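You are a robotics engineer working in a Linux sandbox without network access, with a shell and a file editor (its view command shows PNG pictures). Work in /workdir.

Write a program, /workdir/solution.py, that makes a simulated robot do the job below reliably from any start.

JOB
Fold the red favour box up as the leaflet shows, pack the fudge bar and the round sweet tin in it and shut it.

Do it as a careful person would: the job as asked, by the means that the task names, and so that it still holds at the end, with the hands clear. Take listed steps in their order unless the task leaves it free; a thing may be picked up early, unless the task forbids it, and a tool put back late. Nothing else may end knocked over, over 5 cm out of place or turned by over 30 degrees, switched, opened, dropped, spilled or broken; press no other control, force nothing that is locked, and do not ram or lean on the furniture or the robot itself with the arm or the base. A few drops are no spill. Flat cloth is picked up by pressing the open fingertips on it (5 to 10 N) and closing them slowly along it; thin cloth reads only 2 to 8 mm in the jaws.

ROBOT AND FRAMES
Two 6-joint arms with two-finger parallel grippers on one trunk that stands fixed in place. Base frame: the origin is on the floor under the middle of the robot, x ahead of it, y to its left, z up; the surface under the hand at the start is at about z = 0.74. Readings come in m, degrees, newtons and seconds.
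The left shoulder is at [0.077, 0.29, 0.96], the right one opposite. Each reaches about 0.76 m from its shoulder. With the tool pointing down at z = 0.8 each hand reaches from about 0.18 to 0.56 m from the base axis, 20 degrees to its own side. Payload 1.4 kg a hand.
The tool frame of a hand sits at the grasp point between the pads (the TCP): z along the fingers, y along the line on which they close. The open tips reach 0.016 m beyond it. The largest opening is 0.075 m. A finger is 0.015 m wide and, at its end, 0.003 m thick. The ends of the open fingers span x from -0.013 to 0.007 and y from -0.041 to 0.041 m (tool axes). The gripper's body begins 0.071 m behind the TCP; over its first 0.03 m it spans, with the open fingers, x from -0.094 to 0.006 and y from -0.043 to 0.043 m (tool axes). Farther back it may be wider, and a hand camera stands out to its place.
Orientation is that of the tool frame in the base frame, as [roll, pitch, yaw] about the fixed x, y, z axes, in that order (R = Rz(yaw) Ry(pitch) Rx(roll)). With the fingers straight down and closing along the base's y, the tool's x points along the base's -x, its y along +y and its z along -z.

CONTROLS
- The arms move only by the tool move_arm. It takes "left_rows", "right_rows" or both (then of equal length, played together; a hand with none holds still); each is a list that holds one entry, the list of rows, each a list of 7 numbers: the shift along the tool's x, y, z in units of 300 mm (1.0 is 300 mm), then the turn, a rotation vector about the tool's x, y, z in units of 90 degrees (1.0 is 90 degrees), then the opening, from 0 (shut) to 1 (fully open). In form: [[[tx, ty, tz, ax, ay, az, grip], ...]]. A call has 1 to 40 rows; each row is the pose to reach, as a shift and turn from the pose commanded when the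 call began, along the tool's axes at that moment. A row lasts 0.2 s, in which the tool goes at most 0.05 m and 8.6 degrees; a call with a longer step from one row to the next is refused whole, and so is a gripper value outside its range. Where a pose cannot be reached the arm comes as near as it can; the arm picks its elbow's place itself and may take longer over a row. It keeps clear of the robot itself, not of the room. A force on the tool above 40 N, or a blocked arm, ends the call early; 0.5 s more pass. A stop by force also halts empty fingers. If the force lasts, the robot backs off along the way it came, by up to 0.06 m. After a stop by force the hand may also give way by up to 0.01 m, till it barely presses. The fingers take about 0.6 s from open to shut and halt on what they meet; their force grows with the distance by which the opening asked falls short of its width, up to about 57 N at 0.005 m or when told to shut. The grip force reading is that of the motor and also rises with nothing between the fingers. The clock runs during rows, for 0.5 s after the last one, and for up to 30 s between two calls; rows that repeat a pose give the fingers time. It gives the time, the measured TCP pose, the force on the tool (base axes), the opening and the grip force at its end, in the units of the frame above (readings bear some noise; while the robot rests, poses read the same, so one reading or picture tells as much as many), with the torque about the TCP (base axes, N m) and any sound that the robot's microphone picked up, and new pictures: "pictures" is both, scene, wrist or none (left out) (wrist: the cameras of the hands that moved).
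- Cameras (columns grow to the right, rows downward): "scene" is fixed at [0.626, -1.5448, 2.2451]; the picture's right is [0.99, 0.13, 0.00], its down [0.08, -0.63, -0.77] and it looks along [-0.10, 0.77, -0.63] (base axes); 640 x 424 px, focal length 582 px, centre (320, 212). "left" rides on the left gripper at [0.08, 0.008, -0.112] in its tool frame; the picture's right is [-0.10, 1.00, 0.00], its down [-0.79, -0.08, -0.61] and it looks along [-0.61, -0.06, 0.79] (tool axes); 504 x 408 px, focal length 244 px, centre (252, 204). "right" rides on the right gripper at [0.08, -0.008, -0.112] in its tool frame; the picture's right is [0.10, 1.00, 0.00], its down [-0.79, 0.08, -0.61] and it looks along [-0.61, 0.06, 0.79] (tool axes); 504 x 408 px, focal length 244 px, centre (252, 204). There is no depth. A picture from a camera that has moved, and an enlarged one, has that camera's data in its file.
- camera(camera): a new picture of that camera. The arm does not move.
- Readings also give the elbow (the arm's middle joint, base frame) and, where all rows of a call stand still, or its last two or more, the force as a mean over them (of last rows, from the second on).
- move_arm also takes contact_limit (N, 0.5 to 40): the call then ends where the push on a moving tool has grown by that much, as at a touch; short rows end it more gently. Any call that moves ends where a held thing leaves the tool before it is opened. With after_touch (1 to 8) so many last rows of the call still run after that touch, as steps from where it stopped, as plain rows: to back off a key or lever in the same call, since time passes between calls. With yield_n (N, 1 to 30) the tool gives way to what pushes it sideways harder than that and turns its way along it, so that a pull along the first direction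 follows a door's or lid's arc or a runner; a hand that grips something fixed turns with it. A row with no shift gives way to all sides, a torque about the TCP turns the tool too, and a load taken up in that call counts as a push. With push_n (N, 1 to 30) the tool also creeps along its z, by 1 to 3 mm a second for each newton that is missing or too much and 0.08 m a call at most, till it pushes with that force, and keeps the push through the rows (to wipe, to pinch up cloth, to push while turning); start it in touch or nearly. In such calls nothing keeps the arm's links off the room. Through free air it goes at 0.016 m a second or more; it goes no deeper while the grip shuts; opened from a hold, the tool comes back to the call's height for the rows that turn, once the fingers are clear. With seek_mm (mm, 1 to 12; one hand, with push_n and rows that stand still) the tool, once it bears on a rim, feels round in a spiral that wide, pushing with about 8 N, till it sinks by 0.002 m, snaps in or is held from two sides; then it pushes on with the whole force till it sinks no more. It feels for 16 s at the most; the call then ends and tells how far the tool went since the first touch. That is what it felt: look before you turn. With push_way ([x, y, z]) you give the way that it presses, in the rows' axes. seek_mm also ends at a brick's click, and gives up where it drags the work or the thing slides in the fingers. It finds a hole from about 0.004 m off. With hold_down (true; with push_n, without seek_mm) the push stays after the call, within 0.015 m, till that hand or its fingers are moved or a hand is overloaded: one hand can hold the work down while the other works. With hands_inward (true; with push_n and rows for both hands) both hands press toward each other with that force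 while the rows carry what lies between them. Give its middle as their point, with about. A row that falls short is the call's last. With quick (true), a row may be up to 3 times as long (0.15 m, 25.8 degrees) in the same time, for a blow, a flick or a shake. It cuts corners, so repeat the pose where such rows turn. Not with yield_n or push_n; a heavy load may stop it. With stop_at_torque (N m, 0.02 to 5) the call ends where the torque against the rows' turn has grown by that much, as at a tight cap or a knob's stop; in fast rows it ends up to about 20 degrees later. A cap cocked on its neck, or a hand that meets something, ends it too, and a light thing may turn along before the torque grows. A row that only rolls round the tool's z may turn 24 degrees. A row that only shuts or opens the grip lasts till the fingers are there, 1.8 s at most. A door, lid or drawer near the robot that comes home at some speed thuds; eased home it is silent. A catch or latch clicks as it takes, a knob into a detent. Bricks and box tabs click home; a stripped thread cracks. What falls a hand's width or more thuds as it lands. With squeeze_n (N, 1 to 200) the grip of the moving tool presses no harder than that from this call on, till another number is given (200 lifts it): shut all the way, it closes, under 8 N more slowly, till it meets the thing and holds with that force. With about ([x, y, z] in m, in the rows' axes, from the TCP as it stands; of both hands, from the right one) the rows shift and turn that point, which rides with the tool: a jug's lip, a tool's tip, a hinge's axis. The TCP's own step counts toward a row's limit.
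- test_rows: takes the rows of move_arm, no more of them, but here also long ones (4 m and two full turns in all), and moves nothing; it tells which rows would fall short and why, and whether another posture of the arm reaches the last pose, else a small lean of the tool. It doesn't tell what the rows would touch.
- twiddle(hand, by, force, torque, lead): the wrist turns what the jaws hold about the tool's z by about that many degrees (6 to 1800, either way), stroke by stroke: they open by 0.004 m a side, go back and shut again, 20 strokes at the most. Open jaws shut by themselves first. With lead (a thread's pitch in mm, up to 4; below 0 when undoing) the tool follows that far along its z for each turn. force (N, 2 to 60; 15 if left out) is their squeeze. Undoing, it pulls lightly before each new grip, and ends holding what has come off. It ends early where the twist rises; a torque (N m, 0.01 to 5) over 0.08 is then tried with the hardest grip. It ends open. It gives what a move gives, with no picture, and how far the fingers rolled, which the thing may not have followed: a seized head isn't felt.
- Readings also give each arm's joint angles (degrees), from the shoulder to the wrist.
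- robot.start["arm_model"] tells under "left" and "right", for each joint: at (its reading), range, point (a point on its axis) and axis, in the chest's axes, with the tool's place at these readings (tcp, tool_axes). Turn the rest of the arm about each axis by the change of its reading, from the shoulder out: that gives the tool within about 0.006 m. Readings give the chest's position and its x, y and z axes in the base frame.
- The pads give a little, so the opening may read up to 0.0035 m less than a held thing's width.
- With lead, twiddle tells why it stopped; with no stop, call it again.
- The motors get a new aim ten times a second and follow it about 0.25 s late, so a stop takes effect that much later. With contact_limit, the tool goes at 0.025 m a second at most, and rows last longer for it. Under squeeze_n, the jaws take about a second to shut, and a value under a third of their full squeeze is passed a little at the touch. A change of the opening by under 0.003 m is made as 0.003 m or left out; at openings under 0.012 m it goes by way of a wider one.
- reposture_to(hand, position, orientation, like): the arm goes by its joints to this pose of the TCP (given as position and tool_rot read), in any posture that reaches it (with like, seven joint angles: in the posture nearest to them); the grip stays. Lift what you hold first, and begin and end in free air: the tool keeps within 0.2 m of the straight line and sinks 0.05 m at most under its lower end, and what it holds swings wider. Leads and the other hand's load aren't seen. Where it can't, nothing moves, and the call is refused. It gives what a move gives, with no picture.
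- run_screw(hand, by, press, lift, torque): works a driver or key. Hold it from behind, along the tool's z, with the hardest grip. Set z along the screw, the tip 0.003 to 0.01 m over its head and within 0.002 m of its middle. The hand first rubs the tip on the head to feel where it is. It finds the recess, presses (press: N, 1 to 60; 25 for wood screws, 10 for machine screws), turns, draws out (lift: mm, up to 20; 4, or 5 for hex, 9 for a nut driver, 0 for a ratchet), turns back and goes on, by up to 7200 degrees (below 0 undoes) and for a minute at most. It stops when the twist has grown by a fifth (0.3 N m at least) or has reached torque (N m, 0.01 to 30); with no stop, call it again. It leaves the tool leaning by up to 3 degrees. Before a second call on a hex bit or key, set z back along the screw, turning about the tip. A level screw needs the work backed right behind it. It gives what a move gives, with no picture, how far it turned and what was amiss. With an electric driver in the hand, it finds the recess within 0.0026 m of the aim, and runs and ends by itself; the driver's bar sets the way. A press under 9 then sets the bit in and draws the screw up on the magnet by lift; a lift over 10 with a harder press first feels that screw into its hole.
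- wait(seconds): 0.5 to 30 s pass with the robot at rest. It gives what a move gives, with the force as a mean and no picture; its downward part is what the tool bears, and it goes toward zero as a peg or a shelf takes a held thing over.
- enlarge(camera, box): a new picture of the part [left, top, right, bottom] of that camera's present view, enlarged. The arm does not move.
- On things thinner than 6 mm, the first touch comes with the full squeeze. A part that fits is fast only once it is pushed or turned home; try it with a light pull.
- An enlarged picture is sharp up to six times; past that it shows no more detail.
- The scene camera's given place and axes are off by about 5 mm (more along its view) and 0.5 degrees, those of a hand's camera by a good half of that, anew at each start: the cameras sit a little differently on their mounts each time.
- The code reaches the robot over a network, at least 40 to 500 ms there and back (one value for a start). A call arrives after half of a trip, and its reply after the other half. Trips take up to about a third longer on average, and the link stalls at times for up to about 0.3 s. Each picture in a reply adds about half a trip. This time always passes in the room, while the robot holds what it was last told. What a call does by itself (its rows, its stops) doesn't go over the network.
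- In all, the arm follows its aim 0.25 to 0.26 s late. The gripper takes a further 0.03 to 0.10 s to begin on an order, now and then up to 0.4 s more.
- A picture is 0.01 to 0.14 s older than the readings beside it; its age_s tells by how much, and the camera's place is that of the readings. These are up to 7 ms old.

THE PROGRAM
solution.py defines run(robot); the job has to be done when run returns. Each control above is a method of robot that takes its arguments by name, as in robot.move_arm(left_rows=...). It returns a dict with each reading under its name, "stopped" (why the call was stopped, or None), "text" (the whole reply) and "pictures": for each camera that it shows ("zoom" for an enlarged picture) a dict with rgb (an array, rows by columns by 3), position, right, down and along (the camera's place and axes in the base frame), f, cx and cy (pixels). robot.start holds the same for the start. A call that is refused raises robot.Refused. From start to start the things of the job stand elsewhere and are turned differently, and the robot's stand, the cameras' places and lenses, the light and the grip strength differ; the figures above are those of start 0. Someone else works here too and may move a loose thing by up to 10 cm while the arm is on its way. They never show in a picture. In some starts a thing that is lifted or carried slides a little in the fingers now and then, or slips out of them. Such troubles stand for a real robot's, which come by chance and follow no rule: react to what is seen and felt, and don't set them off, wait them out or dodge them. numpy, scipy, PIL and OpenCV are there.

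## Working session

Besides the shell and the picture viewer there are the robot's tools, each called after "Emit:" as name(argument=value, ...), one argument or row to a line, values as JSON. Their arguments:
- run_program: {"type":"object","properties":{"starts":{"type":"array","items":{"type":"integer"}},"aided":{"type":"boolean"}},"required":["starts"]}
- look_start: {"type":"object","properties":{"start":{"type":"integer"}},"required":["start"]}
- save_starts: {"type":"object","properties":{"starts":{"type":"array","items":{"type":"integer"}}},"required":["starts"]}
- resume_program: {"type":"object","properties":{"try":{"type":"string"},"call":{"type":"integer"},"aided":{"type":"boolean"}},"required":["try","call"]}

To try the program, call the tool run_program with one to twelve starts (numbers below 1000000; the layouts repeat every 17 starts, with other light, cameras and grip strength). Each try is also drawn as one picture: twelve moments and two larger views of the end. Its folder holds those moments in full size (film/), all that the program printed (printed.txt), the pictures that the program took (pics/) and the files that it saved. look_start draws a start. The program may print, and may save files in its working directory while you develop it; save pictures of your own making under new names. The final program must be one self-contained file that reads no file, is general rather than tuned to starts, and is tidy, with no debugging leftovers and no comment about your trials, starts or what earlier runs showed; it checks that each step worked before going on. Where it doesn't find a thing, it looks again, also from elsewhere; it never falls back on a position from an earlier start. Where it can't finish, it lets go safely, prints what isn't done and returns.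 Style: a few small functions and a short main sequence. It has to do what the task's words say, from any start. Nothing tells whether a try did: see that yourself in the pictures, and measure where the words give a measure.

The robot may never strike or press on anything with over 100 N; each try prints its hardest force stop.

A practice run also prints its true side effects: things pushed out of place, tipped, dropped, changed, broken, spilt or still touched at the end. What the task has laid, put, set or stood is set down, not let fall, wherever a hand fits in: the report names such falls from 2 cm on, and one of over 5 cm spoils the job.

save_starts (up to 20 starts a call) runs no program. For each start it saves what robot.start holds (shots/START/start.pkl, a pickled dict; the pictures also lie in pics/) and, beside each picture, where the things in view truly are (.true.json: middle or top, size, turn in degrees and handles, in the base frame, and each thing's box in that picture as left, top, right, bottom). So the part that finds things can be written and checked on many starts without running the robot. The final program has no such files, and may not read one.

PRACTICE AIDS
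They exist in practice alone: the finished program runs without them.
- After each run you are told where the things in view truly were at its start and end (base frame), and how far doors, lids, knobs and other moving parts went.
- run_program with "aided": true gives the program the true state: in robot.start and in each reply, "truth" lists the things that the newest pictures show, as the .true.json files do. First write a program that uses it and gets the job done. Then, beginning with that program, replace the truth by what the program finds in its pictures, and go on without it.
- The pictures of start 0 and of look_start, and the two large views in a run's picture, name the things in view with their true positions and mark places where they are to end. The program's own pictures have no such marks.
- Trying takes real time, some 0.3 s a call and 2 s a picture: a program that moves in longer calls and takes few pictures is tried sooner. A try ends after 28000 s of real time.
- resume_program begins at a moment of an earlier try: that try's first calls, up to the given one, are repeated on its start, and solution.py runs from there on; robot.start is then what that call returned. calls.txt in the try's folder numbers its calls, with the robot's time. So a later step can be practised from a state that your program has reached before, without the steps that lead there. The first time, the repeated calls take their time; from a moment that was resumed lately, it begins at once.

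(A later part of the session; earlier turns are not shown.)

Emit:
run_program(
  starts=[52,35,18,53,2,19,36,70],
  aided=true,
)

```text
start 52: the program ran to its end; ended at 122 s after 65 calls; force stops 1, the hardest at 40 N; side effects: favour fudge is still touched; picture: runs/083_start52/film.png
truly, at the start (base frame, m): red favour box middle [0.318, 0.222, 0.741], turned -29.0 degrees; fudge bar middle [0.715, -0.003, 0.758], turned 43.0 degrees; red favour box inside top [0.32, 0.226, 0.743], turned -29.0 degrees; round sweet tin middle [0.649, 0.078, 0.759], turned 39.0 degrees; red favour box left outer wall middle [0.195, 0.292, 0.741], turned to 0.0 degrees (shut 90.0, open 0.0); red favour box left back ear middle [0.249, 0.374, 0.741], turned to 0.0 degrees (shut 90.0, open 0.0); red favour box back wall middle [0.367, 0.309, 0.741], turned to -0.0 degrees (shut 90.0, open 0.0); red favour box left wall top middle [0.164, 0.309, 0.741], turned to 0.0 degrees (shut 90.0, open 0.0); red favour box left inner wall middle [0.133, 0.326, 0.741], turned to 0.0 degrees (shut 90.0, open 0.0); red favour box left front ear middle [0.153, 0.203, 0.741], turned to -0.0 degrees (shut 90.0, open 0.0); red favour box front wall middle [0.27, 0.136, 0.741], turned to 0.0 degrees (shut 90.0, open 0.0); red favour box left lid wing middle [0.309, 0.454, 0.741], turned to 0.0 degrees (shut 90.0, open 0.0); red favour box lid middle [0.415, 0.394, 0.741], turned to -0.0 degrees (shut 90.0, open 0.0); red favour box right outer wall middle [0.441, 0.153, 0.741], turned to 0.0 degrees (shut 90.0, open 0.0); red favour box right back ear middle [0.484, 0.242, 0.741], turned to 0.0 degrees (shut 90.0, open 0.0); red favour box right front ear middle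 [0.388, 0.071, 0.741], turned to -0.0 degrees (shut 90.0, open 0.0)
truly, at the end (base frame, m): red favour box middle [0.318, 0.222, 0.741], turned -29.0 degrees; fudge bar middle [0.692, -0.007, 0.783], turned 42.0 degrees; red favour box inside top [0.32, 0.226, 0.743], turned -29.0 degrees; round sweet tin middle [0.649, 0.078, 0.759], turned 39.0 degrees; sweets parts board middle [0.683, 0.035, 0.744], turned 39.0 degrees; red favour box right inner wall middle [0.503, 0.118, 0.741], turned to 0.0 degrees (shut 90.0, open 0.0); red favour box left lid wing middle [0.309, 0.454, 0.741], turned to 0.0 degrees (shut 90.0, open 0.0); red favour box right wall top middle [0.472, 0.136, 0.741], turned to 0.0 degrees (shut 90.0, open 0.0); red favour box left back ear middle [0.249, 0.374, 0.741], turned to 0.0 degrees (shut 90.0, open 0.0); red favour box lid middle [0.415, 0.394, 0.741], turned to -0.0 degrees (shut 90.0, open 0.0); red favour box back wall middle [0.367, 0.309, 0.741], turned to -0.0 degrees (shut 90.0, open 0.0); red favour box right outer wall middle [0.441, 0.153, 0.741], turned to 0.0 degrees (shut 90.0, open 0.0); red favour box right front ear middle [0.388, 0.071, 0.741], turned to -0.0 degrees (shut 90.0, open 0.0); red favour box tuck flap middle [0.46, 0.475, 0.741], turned to -0.0 degrees (shut 90.0, open 0.0); red favour box left outer wall middle [0.195, 0.292, 0.741], turned to 0.0 degrees (shut 90.0, open 0.0); red favour box left wall top middle [0.164, 0.309, 0.741], turned to 0.0 degrees (shut 90.0, open 0.0)
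truly, parts that move: red favour box left outer wall turns from 90 (shut) to 0 (open) degrees: 0 at the start, 0 to 0 on the way, 0 at the end; red favour box left back ear turns from 90 (shut) to 0 (open) degrees: 0 at the start, 0 to 0 on the way, 0 at the end; red favour box back wall turns from 90 (shut) to 0 (open) degrees: -0 at the start, -0 to -0 on the way, -0 at the end; red favour box left wall top turns from 90 (shut) to 0 (open) degrees: 0 at the start, 0 to 0 on the way, 0 at the end; red favour box left inner wall turns from 90 (shut) to 0 (open) degrees: 0 at the start, 0 to 0 on the way, 0 at the end; red favour box left front ear turns from 90 (shut) to 0 (open) degrees: -0 at the start, -0 to -0 on the way, -0 at the end; red favour box front wall turns from 90 (shut) to 0 (open) degrees: 0 at the start, 0 to 0 on the way, 0 at the end; red favour box left lid wing turns from 90 (shut) to 0 (open) degrees: 0 at the start, 0 to 0 on the way, 0 at the end

start 35: the program ran to its end; ended at 106 s after 63 calls; force stops 0; side effects: none; picture: runs/083_start35/film.png
truly, at the start (base frame, m): red favour box middle [0.318, 0.222, 0.741], turned -29.0 degrees; fudge bar middle [0.715, -0.004, 0.758], turned 43.0 degrees; red favour box inside top [0.32, 0.226, 0.743], turned -29.0 degrees; round sweet tin middle [0.649, 0.078, 0.759], turned 39.0 degrees; red favour box back wall middle [0.367, 0.309, 0.741], turned to -0.0 degrees (shut 90.0, open 0.0); red favour box lid middle [0.415, 0.394, 0.741], turned to -0.0 degrees (shut 90.0, open 0.0); red favour box left lid wing middle [0.31, 0.454, 0.741], turned to 0.0 degrees (shut 90.0, open 0.0); red favour box left back ear middle [0.249, 0.374, 0.741], turned to 0.0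 degrees (shut 90.0, open 0.0); red favour box tuck flap middle [0.461, 0.475, 0.741], turned to -0.0 degrees (shut 90.0, open 0.0); red favour box right lid wing middle [0.521, 0.335, 0.741], turned to 0.0 degrees (shut 90.0, open 0.0); red favour box right back ear middle [0.484, 0.241, 0.741], turned to 0.0 degrees (shut 90.0, open 0.0); red favour box left outer wall middle [0.195, 0.291, 0.741], turned to 0.0 degrees (shut 90.0, open 0.0); red favour box left wall top middle [0.164, 0.309, 0.741], turned to 0.0 degrees (shut 90.0, open 0.0); red favour box right outer wall middle [0.441, 0.153, 0.741], turned to 0.0 degrees (shut 90.0, open 0.0); red favour box left inner wall middle [0.133, 0.326, 0.741], turned to 0.0 degrees (shut 90.0, open 0.0); red favour box front wall middle [0.27, 0.136, 0.741], turned to 0.0 degrees (shut 90.0, open 0.0)
truly, at the end (base frame, m): red favour box middle [0.318, 0.222, 0.741], turned -29.0 degrees; fudge bar middle [0.721, -0.007, 0.758], turned 25.0 degrees; red favour box inside top [0.32, 0.226, 0.743], turned -29.0 degrees; round sweet tin middle [0.649, 0.078, 0.759], turned 39.0 degrees; sweets parts board middle [0.683, 0.035, 0.744], turned 39.0 degrees; red favour box right inner wall middle [0.503, 0.118, 0.741], turned to 0.0 degrees (shut 90.0, open 0.0); red favour box left lid wing middle [0.31, 0.454, 0.741], turned to 0.0 degrees (shut 90.0, open 0.0); red favour box left back ear middle [0.249, 0.374, 0.741], turned to 0.0 degrees (shut 90.0, open 0.0); red favour box right wall top middle [0.472, 0.136, 0.741], turned to 0.0 degrees (shut 90.0, open 0.0); red favour box lid middle [0.415, 0.394, 0.741], turned to -0.0 degrees (shut 90.0, open 0.0); red favour box back wall middle [0.367, 0.309, 0.741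], turned to -0.0 degrees (shut 90.0, open 0.0); red favour box tuck flap middle [0.461, 0.475, 0.741], turned to -0.0 degrees (shut 90.0, open 0.0); red favour box right outer wall middle [0.441, 0.153, 0.741], turned to 0.0 degrees (shut 90.0, open 0.0); red favour box left outer wall middle [0.195, 0.291, 0.741], turned to 0.0 degrees (shut 90.0, open 0.0); red favour box left wall top middle [0.164, 0.309, 0.741], turned to 0.0 degrees (shut 90.0, open 0.0); red favour box right front ear middle [0.388, 0.071, 0.741], turned to -0.0 degrees (shut 90.0, open 0.0)
truly, parts that move: red favour box back wall turns from 90 (shut) to 0 (open) degrees: -0 at the start, -0 to -0 on the way, -0 at the end; red favour box lid turns from 90 (shut) to 0 (open) degrees: -0 at the start, -0 to -0 on the way, -0 at the end; red favour box left lid wing turns from 90 (shut) to 0 (open) degrees: 0 at the start, 0 to 0 on the way, 0 at the end; red favour box left back ear turns from 90 (shut) to 0 (open) degrees: 0 at the start, 0 to 0 on the way, 0 at the end; red favour box tuck flap turns from 90 (shut) to 0 (open) degrees: -0 at the start, -0 to -0 on the way, -0 at the end; red favour box right lid wing turns from 90 (shut) to 0 (open) degrees: 0 at the start, 0 to 0 on the way, 0 at the end; red favour box right back ear turns from 90 (shut) to 0 (open) degrees: 0 at the start, 0 to 0 on the way, 0 at the end; red favour box left outer wall turns from 90 (shut) to 0 (open) degrees: 0 at the start, 0 to 0 on the way, 0 at the end

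start 18: the program ran to its end; ended at 96 s after 56 calls; force stops 1, the hardest at 40 N; side effects: none; picture: runs/083_start18/film.png
truly, at the start (base frame, m): red favour box middle [0.318, 0.222, 0.741], turned -29.0 degrees; fudge bar middle [0.715, -0.004, 0.758], turned 43.0 degrees; red favour box inside top [0.32, 0.226, 0.743], turned -29.0 degrees; round sweet tin middle [0.649, 0.078, 0.759], turned 39.0 degrees; red favour box left outer wall middle [0.195, 0.291, 0.741], turned to 0.0 degrees (shut 90.0, open 0.0); red favour box left back ear middle [0.249, 0.374, 0.741], turned to 0.0 degrees (shut 90.0, open 0.0); red favour box back wall middle [0.367, 0.309, 0.741], turned to -0.0 degrees (shut 90.0, open 0.0); red favour box left wall top middle [0.164, 0.309, 0.741], turned to 0.0 degrees (shut 90.0, open 0.0); red favour box left inner wall middle [0.133, 0.326, 0.741], turned to 0.0 degrees (shut 90.0, open 0.0); red favour box left front ear middle [0.153, 0.203, 0.741], turned to -0.0 degrees (shut 90.0, open 0.0); red favour box front wall middle [0.27, 0.136, 0.741], turned to 0.0 degrees (shut 90.0, open 0.0); red favour box left lid wing middle [0.31, 0.454, 0.741], turned to 0.0 degrees (shut 90.0, open 0.0); red favour box lid middle [0.415, 0.394, 0.741], turned to -0.0 degrees (shut 90.0, open 0.0); red favour box right back ear middle [0.484, 0.241, 0.741], turned to 0.0 degrees (shut 90.0, open 0.0); red favour box right outer wall middle [0.441, 0.153, 0.741], turned to 0.0 degrees (shut 90.0, open 0.0); red favour box right front ear middle [0.388, 0.071, 0.741], turned to -0.0 degrees (shut 90.0, open 0.0)
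truly, at the end (base frame, m): red favour box middle [0.318, 0.222, 0.741], turned -29.0 degrees; fudge bar middle [0.715, -0.004, 0.758], turned 43.0 degrees; red favour box inside top [0.32, 0.226, 0.743], turned -29.0 degrees; round sweet tin middle [0.649, 0.078, 0.759], turned 39.0 degrees; sweets parts board middle [0.683, 0.035, 0.744], turned 39.0 degrees; red favour box right inner wall middle [0.503, 0.118, 0.741], turned to 0.0 degrees (shut 90.0, open 0.0); red favour box right wall top middle [0.472, 0.136, 0.741], turned to 0.0 degrees (shut 90.0, open 0.0); red favour box left lid wing middle [0.31, 0.454, 0.741], turned to 0.0 degrees (shut 90.0, open 0.0); red favour box left back ear middle [0.249, 0.374, 0.741], turned to 0.0 degrees (shut 90.0, open 0.0); red favour box right front ear middle [0.388, 0.071, 0.741], turned to -0.0 degrees (shut 90.0, open 0.0); red favour box right outer wall middle [0.441, 0.153, 0.741], turned to 0.0 degrees (shut 90.0, open 0.0); red favour box lid middle [0.415, 0.394, 0.741], turned to -0.0 degrees (shut 90.0, open 0.0); red favour box back wall middle [0.367, 0.309, 0.741], turned to -0.0 degrees (shut 90.0, open 0.0); red favour box tuck flap middle [0.461, 0.475, 0.741], turned to -0.0 degrees (shut 90.0, open 0.0); red favour box left outer wall middle [0.195, 0.291, 0.741], turned to 0.0 degrees (shut 90.0, open 0.0); red favour box left wall top middle [0.164, 0.309, 0.741], turned to 0.0 degrees (shut 90.0, open 0.0)
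truly, parts that move: red favour box left outer wall turns from 90 (shut) to 0 (open) degrees: 0 at the start, 0 to 0 on the way, 0 at the end; red favour box left back ear turns from 90 (shut) to 0 (open) degrees: 0 at the start, 0 to 0 on the way, 0 at the end; red favour box back wall turns from 90 (shut) to 0 (open) degrees: -0 at the start, -0 to -0 on the way, -0 at the end; red favour box left wall top turns from 90 (shut) to 0 (open) degrees: 0 at the start, 0 to 0 on the way, 0 at the end; red favour box left inner wall turns from 90 (shut) to 0 (open) degrees: 0 at the start, 0 to 0 on the way, 0 at the end; red favour box left front ear turns from 90 (shut) to 0 (open) degrees: -0 at the start, -0 to -0 on the way, -0 at the end; red favour box front wall turns from 90 (shut) to 0 (open) degrees: 0 at the start, 0 to 0 on the way, 0 at the end; red favour box left lid wing turns from 90 (shut) to 0 (open) degrees: 0 at the start, 0 to 0 on the way, 0 at the end

start 53: the program ran to its end; ended at 175 s after 84 calls; force stops 0; side effects: none; picture: runs/083_start53/film.png
truly, at the start (base frame, m): red favour box middle [0.269, 0.249, 0.741], turned -28.0 degrees; fudge bar middle [0.633, 0.028, 0.758], turned 137.0 degrees; red favour box inside top [0.271, 0.252, 0.743], turned -28.0 degrees; round sweet tin middle [0.556, -0.043, 0.759], turned 133.0 degrees; red favour box back wall middle [0.316, 0.336, 0.741], turned to -0.0 degrees (shut 90.0, open 0.0); red favour box right back ear middle [0.434, 0.27, 0.741], turned to 0.0 degrees (shut 90.0, open 0.0); red favour box right outer wall middle [0.393, 0.181, 0.741], turned to 0.0 degrees (shut 90.0, open 0.0); red favour box right lid wing middle [0.47, 0.365, 0.741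], turned to 0.0 degrees (shut 90.0, open 0.0); red favour box lid middle [0.362, 0.421, 0.741], turned to 0.0 degrees (shut 90.0, open 0.0); red favour box right wall top middle [0.424, 0.164, 0.741], turned to 0.0 degrees (shut 90.0, open 0.0); red favour box right inner wall middle [0.455, 0.148, 0.741], turned to 0.0 degrees (shut 90.0, open 0.0); red favour box front wall middle [0.222, 0.162, 0.741], turned to 0.0 degrees (shut 90.0, open 0.0); red favour box right front ear middle [0.341, 0.098, 0.741], turned to -0.0 degrees (shut 90.0, open 0.0); red favour box left back ear middle [0.197, 0.399, 0.741], turned to 0.0 degrees (shut 90.0, open 0.0); red favour box left outer wall middle [0.145, 0.316, 0.741], turned to 0.0 degrees (shut 90.0, open 0.0); red favour box left lid wing middle [0.256, 0.48, 0.741], turned to 0.0 degrees (shut 90.0, open 0.0)
truly, at the end (base frame, m): red favour box middle [0.269, 0.249, 0.741], turned -28.0 degrees; fudge bar middle [0.64, -0.185, 0.749], turned 150.0 degrees; red favour box inside top [0.271, 0.252, 0.743], turned -28.0 degrees; round sweet tin middle [0.557, -0.043, 0.759], turned 133.0 degrees; sweets parts board middle [0.597, -0.005, 0.744], turned 133.0 degrees; red favour box left lid wing middle [0.256, 0.48, 0.741], turned to 0.0 degrees (shut 90.0, open 0.0); red favour box lid middle [0.362, 0.421, 0.741], turned to 0.0 degrees (shut 90.0, open 0.0); red favour box tuck flap middle [0.407, 0.504, 0.741], turned to -0.0 degrees (shut 90.0, open 0.0); red favour box left back ear middle [0.197, 0.399, 0.741], turned to 0.0 degrees (shut 90.0, open 0.0); red favour box back wall middle [0.316, 0.336, 0.741], turned to -0.0 degrees (shut 90.0, open 0.0); red favour box right lid wing middle [0.47, 0.365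, 0.741], turned to 0.0 degrees (shut 90.0, open 0.0); red favour box left outer wall middle [0.145, 0.316, 0.741], turned to 0.0 degrees (shut 90.0, open 0.0); red favour box left wall top middle [0.113, 0.333, 0.741], turned to 0.0 degrees (shut 90.0, open 0.0); red favour box right back ear middle [0.434, 0.27, 0.741], turned to 0.0 degrees (shut 90.0, open 0.0); red favour box left inner wall middle [0.082, 0.35, 0.741], turned to 0.0 degrees (shut 90.0, open 0.0); red favour box right inner wall middle [0.455, 0.148, 0.741], turned to 0.0 degrees (shut 90.0, open 0.0)
truly, parts that move: red favour box back wall turns from 90 (shut) to 0 (open) degrees: -0 at the start, -0 to -0 on the way, -0 at the end; red favour box right back ear turns from 90 (shut) to 0 (open) degrees: 0 at the start, 0 to 0 on the way, 0 at the end; red favour box right outer wall turns from 90 (shut) to 0 (open) degrees: 0 at the start, 0 to 0 on the way, 0 at the end; red favour box right lid wing turns from 90 (shut) to 0 (open) degrees: 0 at the start, 0 to 0 on the way, 0 at the end; red favour box lid turns from 90 (shut) to 0 (open) degrees: 0 at the start, 0 to 0 on the way, 0 at the end; red favour box right wall top turns from 90 (shut) to 0 (open) degrees: 0 at the start, 0 to 0 on the way, 0 at the end; red favour box right inner wall turns from 90 (shut) to 0 (open) degrees: 0 at the start, 0 to 0 on the way, 0 at the end; red favour box front wall turns from 90 (shut) to 0 (open) degrees: 0 at the start, 0 to 0 on the way, 0 at the end

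start 2: the program ran to its end; ended at 128 s after 76 calls; force stops 0; side effects: none; picture: runs/083_start2/film.png
truly, at the start (base frame, m): red favour box middle [0.269, 0.249, 0.741], turned -28.0 degrees; fudge bar middle [0.633, 0.028, 0.758], turned 137.0 degrees; red favour box inside top [0.271, 0.252, 0.743], turned -28.0 degrees; round sweet tin middle [0.556, -0.043, 0.759], turned 133.0 degrees; red favour box back wall middle [0.316, 0.336, 0.741], turned to -0.0 degrees (shut 90.0, open 0.0); red favour box lid middle [0.363, 0.421, 0.741], turned to 0.0 degrees (shut 90.0, open 0.0); red favour box right back ear middle [0.434, 0.27, 0.741], turned to 0.0 degrees (shut 90.0, open 0.0); red favour box left back ear middle [0.197, 0.399, 0.741], turned to 0.0 degrees (shut 90.0, open 0.0); red favour box right lid wing middle [0.47, 0.365, 0.741], turned to 0.0 degrees (shut 90.0, open 0.0); red favour box left lid wing middle [0.257, 0.48, 0.741], turned to 0.0 degrees (shut 90.0, open 0.0); red favour box right outer wall middle [0.393, 0.181, 0.741], turned to 0.0 degrees (shut 90.0, open 0.0); red favour box left outer wall middle [0.145, 0.316, 0.741], turned to 0.0 degrees (shut 90.0, open 0.0); red favour box tuck flap middle [0.407, 0.504, 0.741], turned to -0.0 degrees (shut 90.0, open 0.0); red favour box right wall top middle [0.424, 0.164, 0.741], turned to 0.0 degrees (shut 90.0, open 0.0); red favour box front wall middle [0.222, 0.162, 0.741], turned to 0.0 degrees (shut 90.0, open 0.0); red favour box left wall top middle [0.113, 0.333, 0.741], turned to 0.0 degrees (shut 90.0, open 0.0)
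truly, at the end (base frame, m): red favour box middle [0.269, 0.249, 0.741], turned -28.0 degrees; fudge bar middle [0.655, -0.179, 0.749], turned 165.0 degrees; red favour box inside top [0.271, 0.252, 0.743], turned -28.0 degrees; round sweet tin middle [0.556, -0.043, 0.759], turned 133.0 degrees; sweets parts board middle [0.597, -0.006, 0.744], turned 133.0 degrees; red favour box left lid wing middle [0.257, 0.48, 0.741], turned to 0.0 degrees (shut 90.0, open 0.0); red favour box lid middle [0.363, 0.421, 0.741], turned to 0.0 degrees (shut 90.0, open 0.0); red favour box tuck flap middle [0.407, 0.504, 0.741], turned to -0.0 degrees (shut 90.0, open 0.0); red favour box left back ear middle [0.197, 0.399, 0.741], turned to 0.0 degrees (shut 90.0, open 0.0); red favour box back wall middle [0.316, 0.336, 0.741], turned to -0.0 degrees (shut 90.0, open 0.0); red favour box right lid wing middle [0.47, 0.365, 0.741], turned to 0.0 degrees (shut 90.0, open 0.0); red favour box left outer wall middle [0.145, 0.316, 0.741], turned to 0.0 degrees (shut 90.0, open 0.0); red favour box left wall top middle [0.113, 0.333, 0.741], turned to 0.0 degrees (shut 90.0, open 0.0); red favour box right back ear middle [0.434, 0.27, 0.741], turned to 0.0 degrees (shut 90.0, open 0.0); red favour box left inner wall middle [0.082, 0.35, 0.741], turned to 0.0 degrees (shut 90.0, open 0.0); red favour box right inner wall middle [0.455, 0.147, 0.741], turned to 0.0 degrees (shut 90.0, open 0.0)
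truly, parts that move: red favour box back wall turns from 90 (shut) to 0 (open) degrees: -0 at the start, -0 to -0 on the way, -0 at the end; red favour box lid turns from 90 (shut) to 0 (open) degrees: 0 at the start, 0 to 0 on the way, 0 at the end; red favour box right back ear turns from 90 (shut) to 0 (open) degrees: 0 at the start, 0 to 0 on the way, 0 at the end; red favour box left back ear turns from 90 (shut) to 0 (open) degrees: 0 at the start, 0 to 0 on the way, 0 at the end; red favour box right lid wing turns from 90 (shut) to 0 (open) degrees: 0 at the start, 0 to 0 on the way, 0 at the end; red favour box left lid wing turns from 90 (shut) to 0 (open) degrees: 0 at the start, 0 to 0 on the way, 0 at the end; red favour box right outer wall turns from 90 (shut) to 0 (open) degrees: 0 at the start, 0 to 0 on the way, 0 at the end; red favour box left outer wall turns from 90 (shut) to 0 (open) degrees: 0 at the start, 0 to 0 on the way, 0 at the end

start 19: the program ran to its end; ended at 120 s after 54 calls; force stops 1, the hardest at 40 N; side effects: none; picture: runs/083_start19/film.png
truly, at the start (base frame, m): red favour box middle [0.269, 0.249, 0.741], turned -28.0 degrees; fudge bar middle [0.633, 0.028, 0.758], turned 137.0 degrees; red favour box inside top [0.271, 0.252, 0.743], turned -28.0 degrees; round sweet tin middle [0.556, -0.043, 0.759], turned 133.0 degrees; red favour box back wall middle [0.316, 0.336, 0.741], turned to -0.0 degrees (shut 90.0, open 0.0); red favour box lid middle [0.362, 0.421, 0.741], turned to 0.0 degrees (shut 90.0, open 0.0); red favour box left back ear middle [0.197, 0.399, 0.741], turned to 0.0 degrees (shut 90.0, open 0.0); red favour box right back ear middle [0.434, 0.27, 0.741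], turned to 0.0 degrees (shut 90.0, open 0.0); red favour box left outer wall middle [0.145, 0.316, 0.741], turned to 0.0 degrees (shut 90.0, open 0.0); red favour box left lid wing middle [0.256, 0.48, 0.741], turned to 0.0 degrees (shut 90.0, open 0.0); red favour box right lid wing middle [0.47, 0.365, 0.741], turned to 0.0 degrees (shut 90.0, open 0.0); red favour box right outer wall middle [0.393, 0.181, 0.741], turned to 0.0 degrees (shut 90.0, open 0.0); red favour box front wall middle [0.222, 0.162, 0.741], turned to 0.0 degrees (shut 90.0, open 0.0); red favour box left wall top middle [0.113, 0.333, 0.741], turned to 0.0 degrees (shut 90.0, open 0.0); red favour box right wall top middle [0.424, 0.164, 0.741], turned to 0.0 degrees (shut 90.0, open 0.0); red favour box tuck flap middle [0.407, 0.504, 0.741], turned to -0.0 degrees (shut 90.0, open 0.0)
truly, at the end (base frame, m): red favour box middle [0.269, 0.249, 0.741], turned -28.0 degrees; fudge bar middle [0.633, 0.028, 0.758], turned 137.0 degrees; red favour box inside top [0.271, 0.252, 0.743], turned -28.0 degrees; round sweet tin middle [0.556, -0.043, 0.759], turned 133.0 degrees; sweets parts board middle [0.597, -0.006, 0.744], turned 133.0 degrees; red favour box right inner wall middle [0.455, 0.148, 0.741], turned to 0.0 degrees (shut 90.0, open 0.0); red favour box right wall top middle [0.424, 0.164, 0.741], turned to 0.0 degrees (shut 90.0, open 0.0); red favour box left lid wing middle [0.256, 0.48, 0.741], turned to 0.0 degrees (shut 90.0, open 0.0); red favour box lid middle [0.362, 0.421, 0.741], turned to 0.0 degrees (shut 90.0, open 0.0); red favour box right outer wall middle [0.393, 0.181, 0.741], turned to 0.0 degrees (shut 90.0, open 0.0); red favour box right front ear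 middle [0.341, 0.098, 0.741], turned to -0.0 degrees (shut 90.0, open 0.0); red favour box tuck flap middle [0.407, 0.504, 0.741], turned to -0.0 degrees (shut 90.0, open 0.0); red favour box back wall middle [0.316, 0.336, 0.741], turned to -0.0 degrees (shut 90.0, open 0.0); red favour box left back ear middle [0.197, 0.399, 0.741], turned to 0.0 degrees (shut 90.0, open 0.0); red favour box right back ear middle [0.434, 0.27, 0.741], turned to 0.0 degrees (shut 90.0, open 0.0); red favour box right lid wing middle [0.47, 0.365, 0.741], turned to 0.0 degrees (shut 90.0, open 0.0)
truly, parts that move: red favour box back wall turns from 90 (shut) to 0 (open) degrees: -0 at the start, -0 to -0 on the way, -0 at the end; red favour box lid turns from 90 (shut) to 0 (open) degrees: 0 at the start, 0 to 0 on the way, 0 at the end; red favour box left back ear turns from 90 (shut) to 0 (open) degrees: 0 at the start, 0 to 0 on the way, 0 at the end; red favour box right back ear turns from 90 (shut) to 0 (open) degrees: 0 at the start, 0 to 0 on the way, 0 at the end; red favour box left outer wall turns from 90 (shut) to 0 (open) degrees: 0 at the start, 0 to 0 on the way, 0 at the end; red favour box left lid wing turns from 90 (shut) to 0 (open) degrees: 0 at the start, 0 to 0 on the way, 0 at the end; red favour box right lid wing turns from 90 (shut) to 0 (open) degrees: 0 at the start, 0 to 0 on the way, 0 at the end; red favour box right outer wall turns from 90 (shut) to 0 (open) degrees: 0 at the start, 0 to 0 on the way, 0 at the end

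start 36: the program ran to its end; ended at 141 s after 61 calls; force stops 0; side effects: none; picture: runs/083_start36/film.png
truly, at the start (base frame, m): red favour box middle [0.269, 0.249, 0.741], turned -28.0 degrees; fudge bar middle [0.633, 0.028, 0.758], turned 137.0 degrees; red favour box inside top [0.271, 0.252, 0.743], turned -28.0 degrees; round sweet tin middle [0.556, -0.043, 0.759], turned 133.0 degrees; red favour box back wall middle [0.316, 0.336, 0.741], turned to -0.0 degrees (shut 90.0, open 0.0); red favour box front wall middle [0.222, 0.162, 0.741], turned to 0.0 degrees (shut 90.0, open 0.0); red favour box left outer wall middle [0.145, 0.316, 0.741], turned to 0.0 degrees (shut 90.0, open 0.0); red favour box left back ear middle [0.197, 0.399, 0.741], turned to 0.0 degrees (shut 90.0, open 0.0); red favour box right outer wall middle [0.393, 0.181, 0.741], turned to 0.0 degrees (shut 90.0, open 0.0); red favour box right back ear middle [0.434, 0.27, 0.741], turned to 0.0 degrees (shut 90.0, open 0.0); red favour box lid middle [0.363, 0.421, 0.741], turned to 0.0 degrees (shut 90.0, open 0.0); red favour box left front ear middle [0.104, 0.227, 0.741], turned to -0.0 degrees (shut 90.0, open 0.0); red favour box right wall top middle [0.424, 0.164, 0.741], turned to 0.0 degrees (shut 90.0, open 0.0); red favour box right front ear middle [0.341, 0.098, 0.741], turned to -0.0 degrees (shut 90.0, open 0.0); red favour box left lid wing middle [0.257, 0.48, 0.741], turned to 0.0 degrees (shut 90.0, open 0.0); red favour box right lid wing middle [0.47, 0.365, 0.741], turned to 0.0 degrees (shut 90.0, open 0.0)
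truly, at the end (base frame, m): red favour box middle [0.269, 0.249, 0.741], turned -28.0 degrees; fudge bar middle [0.644, 0.053, 0.758], turned 165.0 degrees; red favour box inside top [0.271, 0.252, 0.743], turned -28.0 degrees; round sweet tin middle [0.556, -0.043, 0.759], turned 133.0 degrees; sweets parts board middle [0.597, -0.006, 0.744], turned 133.0 degrees; red favour box right inner wall middle [0.455, 0.147, 0.741], turned to 0.0 degrees (shut 90.0, open 0.0); red favour box right wall top middle [0.424, 0.164, 0.741], turned to 0.0 degrees (shut 90.0, open 0.0); red favour box right front ear middle [0.341, 0.098, 0.741], turned to -0.0 degrees (shut 90.0, open 0.0); red favour box left lid wing middle [0.257, 0.48, 0.741], turned to 0.0 degrees (shut 90.0, open 0.0); red favour box lid middle [0.363, 0.421, 0.741], turned to 0.0 degrees (shut 90.0, open 0.0); red favour box right outer wall middle [0.393, 0.181, 0.741], turned to 0.0 degrees (shut 90.0, open 0.0); red favour box tuck flap middle [0.407, 0.504, 0.741], turned to -0.0 degrees (shut 90.0, open 0.0); red favour box left back ear middle [0.197, 0.399, 0.741], turned to 0.0 degrees (shut 90.0, open 0.0); red favour box back wall middle [0.316, 0.336, 0.741], turned to -0.0 degrees (shut 90.0, open 0.0); red favour box right lid wing middle [0.47, 0.365, 0.741], turned to 0.0 degrees (shut 90.0, open 0.0); red favour box left outer wall middle [0.145, 0.316, 0.741], turned to 0.0 degrees (shut 90.0, open 0.0)
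truly, parts that move: red favour box back wall turns from 90 (shut) to 0 (open) degrees: -0 at the start, -0 to -0 on the way, -0 at the end; red favour box front wall turns from 90 (shut) to 0 (open) degrees: 0 at the start, 0 to 0 on the way, 0 at the end; red favour box left outer wall turns from 90 (shut) to 0 (open) degrees: 0 at the start, 0 to 0 on the way, 0 at the end; red favour box left back ear turns from 90 (shut) to 0 (open) degrees: 0 at the start, 0 to 0 on the way, 0 at the end; red favour box right outer wall turns from 90 (shut) to 0 (open) degrees: 0 at the start, 0 to 0 on the way, 0 at the end; red favour box right back ear turns from 90 (shut) to 0 (open) degrees: 0 at the start, 0 to 0 on the way, 0 at the end; red favour box lid turns from 90 (shut) to 0 (open) degrees: 0 at the start, 0 to 0 on the way, 0 at the end; red favour box left front ear turns from 90 (shut) to 0 (open) degrees: -0 at the start, -0 to -0 on the way, -0 at the end

start 70: the program ran to its end; ended at 124 s after 62 calls; force stops 1, the hardest at 40 N; side effects: none; picture: runs/083_start70/film.png
truly, at the start (base frame, m): red favour box middle [0.269, 0.249, 0.741], turned -28.0 degrees; fudge bar middle [0.633, 0.028, 0.758], turned 137.0 degrees; red favour box inside top [0.271, 0.252, 0.743], turned -28.0 degrees; round sweet tin middle [0.556, -0.043, 0.759], turned 133.0 degrees; red favour box back wall middle [0.316, 0.336, 0.741], turned to -0.0 degrees (shut 90.0, open 0.0); red favour box front wall middle [0.222, 0.162, 0.741], turned to 0.0 degrees (shut 90.0, open 0.0); red favour box right outer wall middle [0.393, 0.181, 0.741], turned to 0.0 degrees (shut 90.0, open 0.0); red favour box right back ear middle [0.434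, 0.27, 0.741], turned to 0.0 degrees (shut 90.0, open 0.0); red favour box left outer wall middle [0.145, 0.316, 0.741], turned to 0.0 degrees (shut 90.0, open 0.0); red favour box left back ear middle [0.197, 0.399, 0.741], turned to 0.0 degrees (shut 90.0, open 0.0); red favour box lid middle [0.362, 0.421, 0.741], turned to 0.0 degrees (shut 90.0, open 0.0); red favour box right wall top middle [0.424, 0.164, 0.741], turned to 0.0 degrees (shut 90.0, open 0.0); red favour box right front ear middle [0.341, 0.098, 0.741], turned to -0.0 degrees (shut 90.0, open 0.0); red favour box left wall top middle [0.113, 0.333, 0.741], turned to 0.0 degrees (shut 90.0, open 0.0); red favour box left front ear middle [0.104, 0.227, 0.741], turned to -0.0 degrees (shut 90.0, open 0.0); water jug middle [0.531, -0.629, 0.865], turned 135.0 degrees
truly, at the end (base frame, m): red favour box middle [0.269, 0.249, 0.741], turned -28.0 degrees; fudge bar middle [0.677, 0.051, 0.758], turned -176.0 degrees; red favour box inside top [0.271, 0.252, 0.743], turned -28.0 degrees; round sweet tin middle [0.556, -0.051, 0.759], turned 121.0 degrees; sweets parts board middle [0.597, -0.006, 0.744], turned 133.0 degrees; red favour box right inner wall middle [0.455, 0.148, 0.741], turned to 0.0 degrees (shut 90.0, open 0.0); red favour box right wall top middle [0.424, 0.164, 0.741], turned to 0.0 degrees (shut 90.0, open 0.0); red favour box left lid wing middle [0.256, 0.48, 0.741], turned to 0.0 degrees (shut 90.0, open 0.0); red favour box lid middle [0.362, 0.421, 0.741], turned to 0.0 degrees (shut 90.0, open 0.0); red favour box right outer wall middle [0.393, 0.181, 0.741], turned to 0.0 degrees (shut 90.0, open 0.0); red favour box tuck flap middle [0.407, 0.504, 0.741], turned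 to -0.0 degrees (shut 90.0, open 0.0); red favour box left back ear middle [0.197, 0.399, 0.741], turned to 0.0 degrees (shut 90.0, open 0.0); red favour box right front ear middle [0.341, 0.098, 0.741], turned to -0.0 degrees (shut 90.0, open 0.0); red favour box back wall middle [0.316, 0.336, 0.741], turned to -0.0 degrees (shut 90.0, open 0.0); red favour box right back ear middle [0.434, 0.27, 0.741], turned to 0.0 degrees (shut 90.0, open 0.0); red favour box right lid wing middle [0.47, 0.365, 0.741], turned to 0.0 degrees (shut 90.0, open 0.0)
truly, parts that move: red favour box back wall turns from 90 (shut) to 0 (open) degrees: -0 at the start, -0 to -0 on the way, -0 at the end; red favour box front wall turns from 90 (shut) to 0 (open) degrees: 0 at the start, 0 to 0 on the way, 0 at the end; red favour box right outer wall turns from 90 (shut) to 0 (open) degrees: 0 at the start, 0 to 0 on the way, 0 at the end; red favour box right back ear turns from 90 (shut) to 0 (open) degrees: 0 at the start, 0 to 0 on the way, 0 at the end; red favour box left outer wall turns from 90 (shut) to 0 (open) degrees: 0 at the start, 0 to 0 on the way, 0 at the end; red favour box left back ear turns from 90 (shut) to 0 (open) degrees: 0 at the start, 0 to 0 on the way, 0 at the end; red favour box lid turns from 90 (shut) to 0 (open) degrees: 0 at the start, 0 to 0 on the way, 0 at the end; red favour box right wall top turns from 90 (shut) to 0 (open) degrees: 0 at the start, 0 to 0 on the way, 0 at the end
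```

```bash
cd /workdir/runs; for d in 083*; do echo "== $d"; sed -n '/MARK sur/,$p' $d/log.txt | grep -E "^M |sight|!|nudge|take r" | grep -v NOTE | sed -E 's/ F .* w/ w/; s/sight fudge//' | cut -c1-60 | tr '\n' '|'; echo; done
```

```text
== 083_start18
+ 51  1.47 d 4 5 1 -3|M at 708 -4 758 43.0 0|+ 55  1.59 d 11 11 1 1|!LIMIT right [118.1  27.9  -6.2  57.4  72.2 104.3]|. 56 take r 406 -70 5 e 0 0 0 w75.0/0  |! <run_path>.Failed: the right hand was stopped on its way|
== 083_start19
+ 52  1.70 d 2 0 1 1|M at 620 28 758 137.0 0|! <run_path>.Failed: the right hand was stopped on its way|
== 083_start2
+ 52  1.66 d -1 1 1 -1|M at 625 25 758 137.0 0|+ 56  1.45 d 2 4 1 1|. 57 take r 415 -18 39 e 0 -3 -2 w74.9/0  |. 59 take r 412 -17 15 e -3 -2 -1 w74.9/0  |. 64 take r 414 -15 54 e -1 0 -1 w44.1/3  |M picked 635 27 786 168.0 12|! plan set_down r 3:h114|!SYNC right -5 -1 -8|M set 647 -182 749 165.0 0|
== 083_start35
+ 51  1.84 d 7 4 1 -1|M at 706 -4 758 43.0 0|+ 55  1.70 d 3 6 1 -1|. 56 take r 447 -24 33 e -3 -5 -8 w74.9/0  |. 58 take r 448 -20 15 e -2 -1 -1 w74.9/0  |. 63 take r 450 -21 55 e 0 0 0 w17.9/0  |! <run_path>.Failed: the fudge bar is not in the hand|
== 083_start36
+ 52  1.54 d 4 3 1 -1|M at 623 26 758 137.0 0|. 55 nudge r 443 -72 16 e -2 -2 0 w0.0/43  |. 57 nudge r 473 -20 64 e -1 0 -3 w0.0/43  |+ 60  1.69 d 4 2 1 1|M nudged 634 51 758 165.0 0|! <run_path>.Failed: the right hand cannot reach its place|
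== 083_start52
+ 51  1.76 d 0 0 1 -3|M at 705 -1 758 43.0 0|+ 55  1.86 d 9 9 1 1|. 56 take r 453 -18 45 e 2 2 5 w75.0/0  |. 58 take r 450 -20 14 e -1 0 -2 w75.0/0  |. 63 take r 451 -20 59 e 0 0 3 w43.8/5  |M picked 696 -1 794 43.0 10|! <run_path>.Failed: the right hand was stopped on its way|
== 083_start53
+ 52  1.69 d -1 -1 1 -1|M at 623 27 758 137.0 0|? plan nudge r 4:h16|. 55 nudge r 442 -79 14 e 0 -3 -1 w0.0/43  |. 57 nudge r 471 -25 65 e 0 1 -3 w0.0/43  |+ 60  1.65 d 1 3 1 -0|M nudged 635 51 758 164.0 0|+ 64  1.51 d 0 1 1 -0|. 65 take r 400 -2 39 e -2 -5 -2 w74.5/0  |. 67 take r 402 0 15 e 0 -3 0 w74.5/0  |. 72 take r 401 2 54 e -1 0 -2 w43.7/5  |M picked 636 59 778 -176.0 27|M set 630 -186 749 150.0 0|
== 083_start70
+ 52  1.66 d 4 6 1 -3|M at 624 26 758 137.0 0|. 55 nudge r 440 -70 15 e -2 -1 -1 w0.0/43  |. 57 nudge r 470 -21 64 e -2 0 -3 w0.0/43  |+ 60  1.74 d 6 3 1 1|M nudged 635 53 758 167.0 0|! <run_path>.Failed: the right hand was stopped on its way|
```

```bash
cd /workdir/runs; for s in 18 19 52 70; do echo "== $s"; sed -n '/MARK sur/,$p' 083_start$s/log.txt | grep -E "NOTE|NEAR|plan|^\. [0-9]+  r" | cut -c1-170; tail -3 083_start$s/calls.txt | tr '\n' '|' | cut -c1-200; echo; done; cd ../dev; sed -n '/^FOOT/,/^def hull/p' src/a_geom.py | head -110; sed -n '/def solve/,/def move/p' src/c_motion.py | grep -v '^$' | head -60
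```

```text
== 18
? plan plan_grip r 0:j33
? plan plan_grip r 0:j33
!NOTE 56 stopped in row 4 (right hand):  at 40 N 
. 56  r 406 -70 5 e 0 0 0 F 2 2 -1 w75.0/0  
54 93.4 s wait|55 93.7 s camera|56 95.9 s move_arm|

== 19
? plan plan_grip r 0:j21 1:j20h52
? plan plan_grip r 0:j21 1:j20h52
!NOTE 54 stopped in row 40 (right hand):  at 40 N 
. 54  r 401 -29 50 e 0 0 0 F 1 4 0 w75.0/0  
52 109.2 s camera|53 110.2 s enlarge|54 119.8 s move_arm|

== 52
? plan set_down r 3:h51
!NOTE 65 stopped in row 4 (right hand):  at 40 N 
. 65  r 431 -41 33 e 0 0 0 F 3 4 -3 w43.8/5  
63 119.3 s move_arm|64 119.7 s enlarge|65 121.8 s move_arm|

== 70
? plan plan_grip r 0:j27
!NOTE 62 stopped in row 17 (right hand):  at 40 N 
. 62  r 428 -21 48 e 0 0 0 F -2 -5 -2 w75.0/0  
60 117.3 s camera|61 118.0 s enlarge|62 124.0 s move_arm|

FOOT = {"left": np.array([0.06, 0.3, 0.96]), "right": np.array([0.06, -0.3, 0.96])}


def link_poses(hand, joints):
    """The poses of the six joints and of the tool."""
    poses = [pose(FOOT[hand])]
    for shift, axis, angle in zip(LINK_SHIFTS, LINK_AXES, np.moveaxis(joints, -1, 0)):
        poses.append(poses[-1] @ shift @ spin(axis, angle))
    return np.stack(poses[1:] + [poses[-1] @ pose(-WRIST)], -3)


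def joint_torques(links, point, force):
    """What a force on this point does about each joint."""
    axes = (links[..., :6, :3, :3] @ LINK_AXES[..., None])[..., 0]
    return (np.cross(point[..., None, :] - links[..., :6, :3, 3], force) * axes).sum(-1)


def joints_for(hand, T):
    """The joint angles that put the tool at T; out of reach the arm is left stretched."""
    x, y, z = np.moveaxis(apply(T, WRIST) - FOOT[hand], -1, 0)
    swing = bearing(y, x)
    R = spin(Z, -swing) @ T
    pitch = (bearing(R[..., 0, 2], R[..., 2, 2]) + 30) % 360 - 30
    lean, roll = bearing(-R[..., 1, 2], np.hypot(R[..., 1, 0], R[..., 1, 1])), bearing(R[..., 1, 0], R[..., 1, 1])
    out, up = np.hypot(x, y) - 0.02 - 0.074 * sin(pitch), z - 0.074 * cos(pitch)
    upper, fore = 0.264, np.hypot(0.06, 0.245)
    bend = np.degrees(np.arccos(np.clip((out**2 + up**2 - upper**2 - fore**2) / (2 * upper * fore), -1, 1)))
    shoulder = bearing(out, up) - bearing(fore * sin(bend), upper + fore * cos(bend))
    elbow = bend + bearing(0.06, 0.245)
    return np.stack([swing, shoulder, elbow, pitch - shoulder - elbow, lean, roll], -1)


def pose_in_range(hand, joints):
    """The tool's pose at these joint angles, leant back as far as their ranges demand."""
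    T = link_poses(hand, joints)[-1]
    for _ in range(5):
        near = link_poses(hand, joints_for(hand, T).clip(LOWEST, HIGHEST))[-1]
        if np.allclose(near, T):
            break
        T[:3, :3] = blend(T, near, 0.5)[:3, :3]
    return near


def true_links(hand, joints, errors):
    """Where the links are at these motor angles, given the errors of the foot, the joints and their sag."""
    links = link_poses(hand, joints)
    centres = (links[..., :6, :3, :3] @ CENTRES[..., None])[..., 0] + links[..., :6, :3, 3]
    load = MASSES @ np.tril(joint_torques(links[..., None, :, :, :], centres, -9.81 * Z))
    links = link_poses(hand, joints + errors[..., 6:12] + errors[..., 12:18] * load)
    return pose(FOOT[hand] + errors[..., :3], errors[..., 3:6])[..., None, :, :] @ pose(-FOOT[hand]) @ links


def hull_balls():
    def solve(self, T, rounds=4):
        """The motor angles at which the tool is truly at T."""
        joints = joints_for(self.hand, T)
        for _ in range(rounds):
            offset = inv(self.links(joints)[..., -1, :, :]) @ link_poses(self.hand, joints)[..., -1, :, :]
            joints = joints_for(self.hand, T @ offset)
        return joints
    def move(self, *steps, pace=0.02, **options):
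```

```bash
cd /workdir/dev; grep -n "^LOWEST\|^JOINT_MARGIN\|^SLACK\|^HIGHEST\|^BALL_MARGIN\|^STIFF" src/*.py | cut -c1-170; cat > /tmp/q.py <<'E'
from ld import *
np.set_printoptions(precision=0,suppress=True,linewidth=200)
for r,n in (('18',51),('19',52),('70',60),('36',60),('52',51),('35',51),('2',52),('53',60)):
    st=pickle.load(open(f'/workdir/runs/083_start{r}/sight{n:04d}.pkl','rb'))
    rig=Rig.__new__(Rig);rig.__dict__.update(st['rig']);rig.readings=st['readings']
    rig.tracker=Tracker.__new__(Tracker);rig.tracker.__dict__.update(st['tracker']);rig.room=Room();rig.room.__dict__.update(st['room'])
    L,R=rig.left,rig.right=rig.arms=Arm.__new__(Arm),Arm.__new__(Arm)
    for a,d in zip(rig.arms,st['arms']): a.__dict__.update(d);a.rig=rig
    S=plan_grip(R,'fudge bar')
    if not S: print(r,None);continue
    G=inv(rig.room.things['fudge bar'])@S[1].pose
    print(r,f"{apply(G,TIP*Z)[0]*1e3:.0f}/{np.degrees(np.arcsin(abs(G[0,1]))):.0f} tilt {np.degrees(np.arccos(-G[2,2])):.0f}",R.aim,*[R.solve(s.pose) for s in S],*[R.strain(s)[1].ravel() for s in S])
E
./py /tmp/q.py; ./py -c "
import util,glob
from PIL import Image
util.montage([Image.open(f).resize((400,265)) for s in (70,19) for f in sorted(glob.glob(f'/workdir/runs/083_start{s}/film/*.png'))[-4:]],4,'/workdir/pics/z.png');print(sorted(glob.glob(f'/workdir/runs/083_start70/film/*.png'))[-4:])"
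```

```text
src/a_geom.py:106:LOWEST = np.array([-140, -85, 20, -87, -87, -117])
src/a_geom.py:107:HIGHEST = np.array([140, 115, 173, 87, 87, 117])
src/a_geom.py:177:BALL_MARGIN = np.where(BALL_SIDE, 0.2 * norm(BALL_CENTRE - TIP * Z, axis=1) - 0.001, 0.02).clip(max=0.02)
src/c_motion.py:3:STIFFNESS = np.array([400, 400, 400, 22, 15, 15])
src/c_motion.py:4:SLACK = np.array([0.05, 0.25, 0.2, 0.5, 0.55, 0.5])
src/c_motion.py:5:JOINT_MARGIN = np.array([20, 20, 32, 20, 35, 15])
18 -23/1 tilt 49 [20. 40. 87.  3. -8. 45.] [ 22.  79.  24.  26. -11.  -9.] [ 22.  82.  29.  17. -11.  -9.] [33.  0.  0.] [15.  0.  1.]
19 23/20 tilt 43 [ 17.  29. 114. -24. -34.  40.] [  46.   78.   29.   46.   37. -113.] [  46.   84.   29.   40.   37. -113.] [21.  0.  0.] [20.  0. 52.]
70 23/1 tilt 51 [ 22.  31. 102.  -5. -21.  56.] [41. 79. 20. 37. 36. 45.] [41. 81. 28. 27. 36. 45.] [27.  0.  0.] [10.  2.  6.]
36 23/1 tilt 51 [ 38.  26. 114. -15.   2. -78.] [42. 82. 14. 42. 38. 48.] [42. 82. 25. 30. 38. 48.] [54.  0.  0.] [15.  2.  6.]
52 -23/1 tilt 49 [20. 40. 87.  3. -8. 46.] [ 22.  74.  34.  21. -11.  -9.] [ 22.  78.  37.  13. -11.  -9.] [6. 0. 0.] [3. 0. 1.]
35 -23/20 tilt 49 [20. 40. 87.  3. -8. 46.] [25. 75. 32. 21.  4.  4.] [25. 79. 35. 13.  4.  4.] [9. 0. 0.] [4. 0. 1.]
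2 9/30 tilt 51 [ 22.  24. 122. -32. -18.  37.] [40. 68. 43. 27. 37. 47.] [40. 72. 46. 19. 37. 47.] [0. 0. 0.] [ 0.  0. 27.]
53 23/20 tilt 47 [ 23.  29. 102.  -4. -21.  36.] [39. 65. 46. 20. 23. 31.] [39. 70. 50. 12. 23. 31.] [0. 0. 0.] [0. 0. 0.]
['/workdir/runs/083_start70/film/08_86s.png', '/workdir/runs/083_start70/film/09_102s.png', '/workdir/runs/083_start70/film/10_112s.png', '/workdir/runs/083_start70/film/11_124s.png']
```

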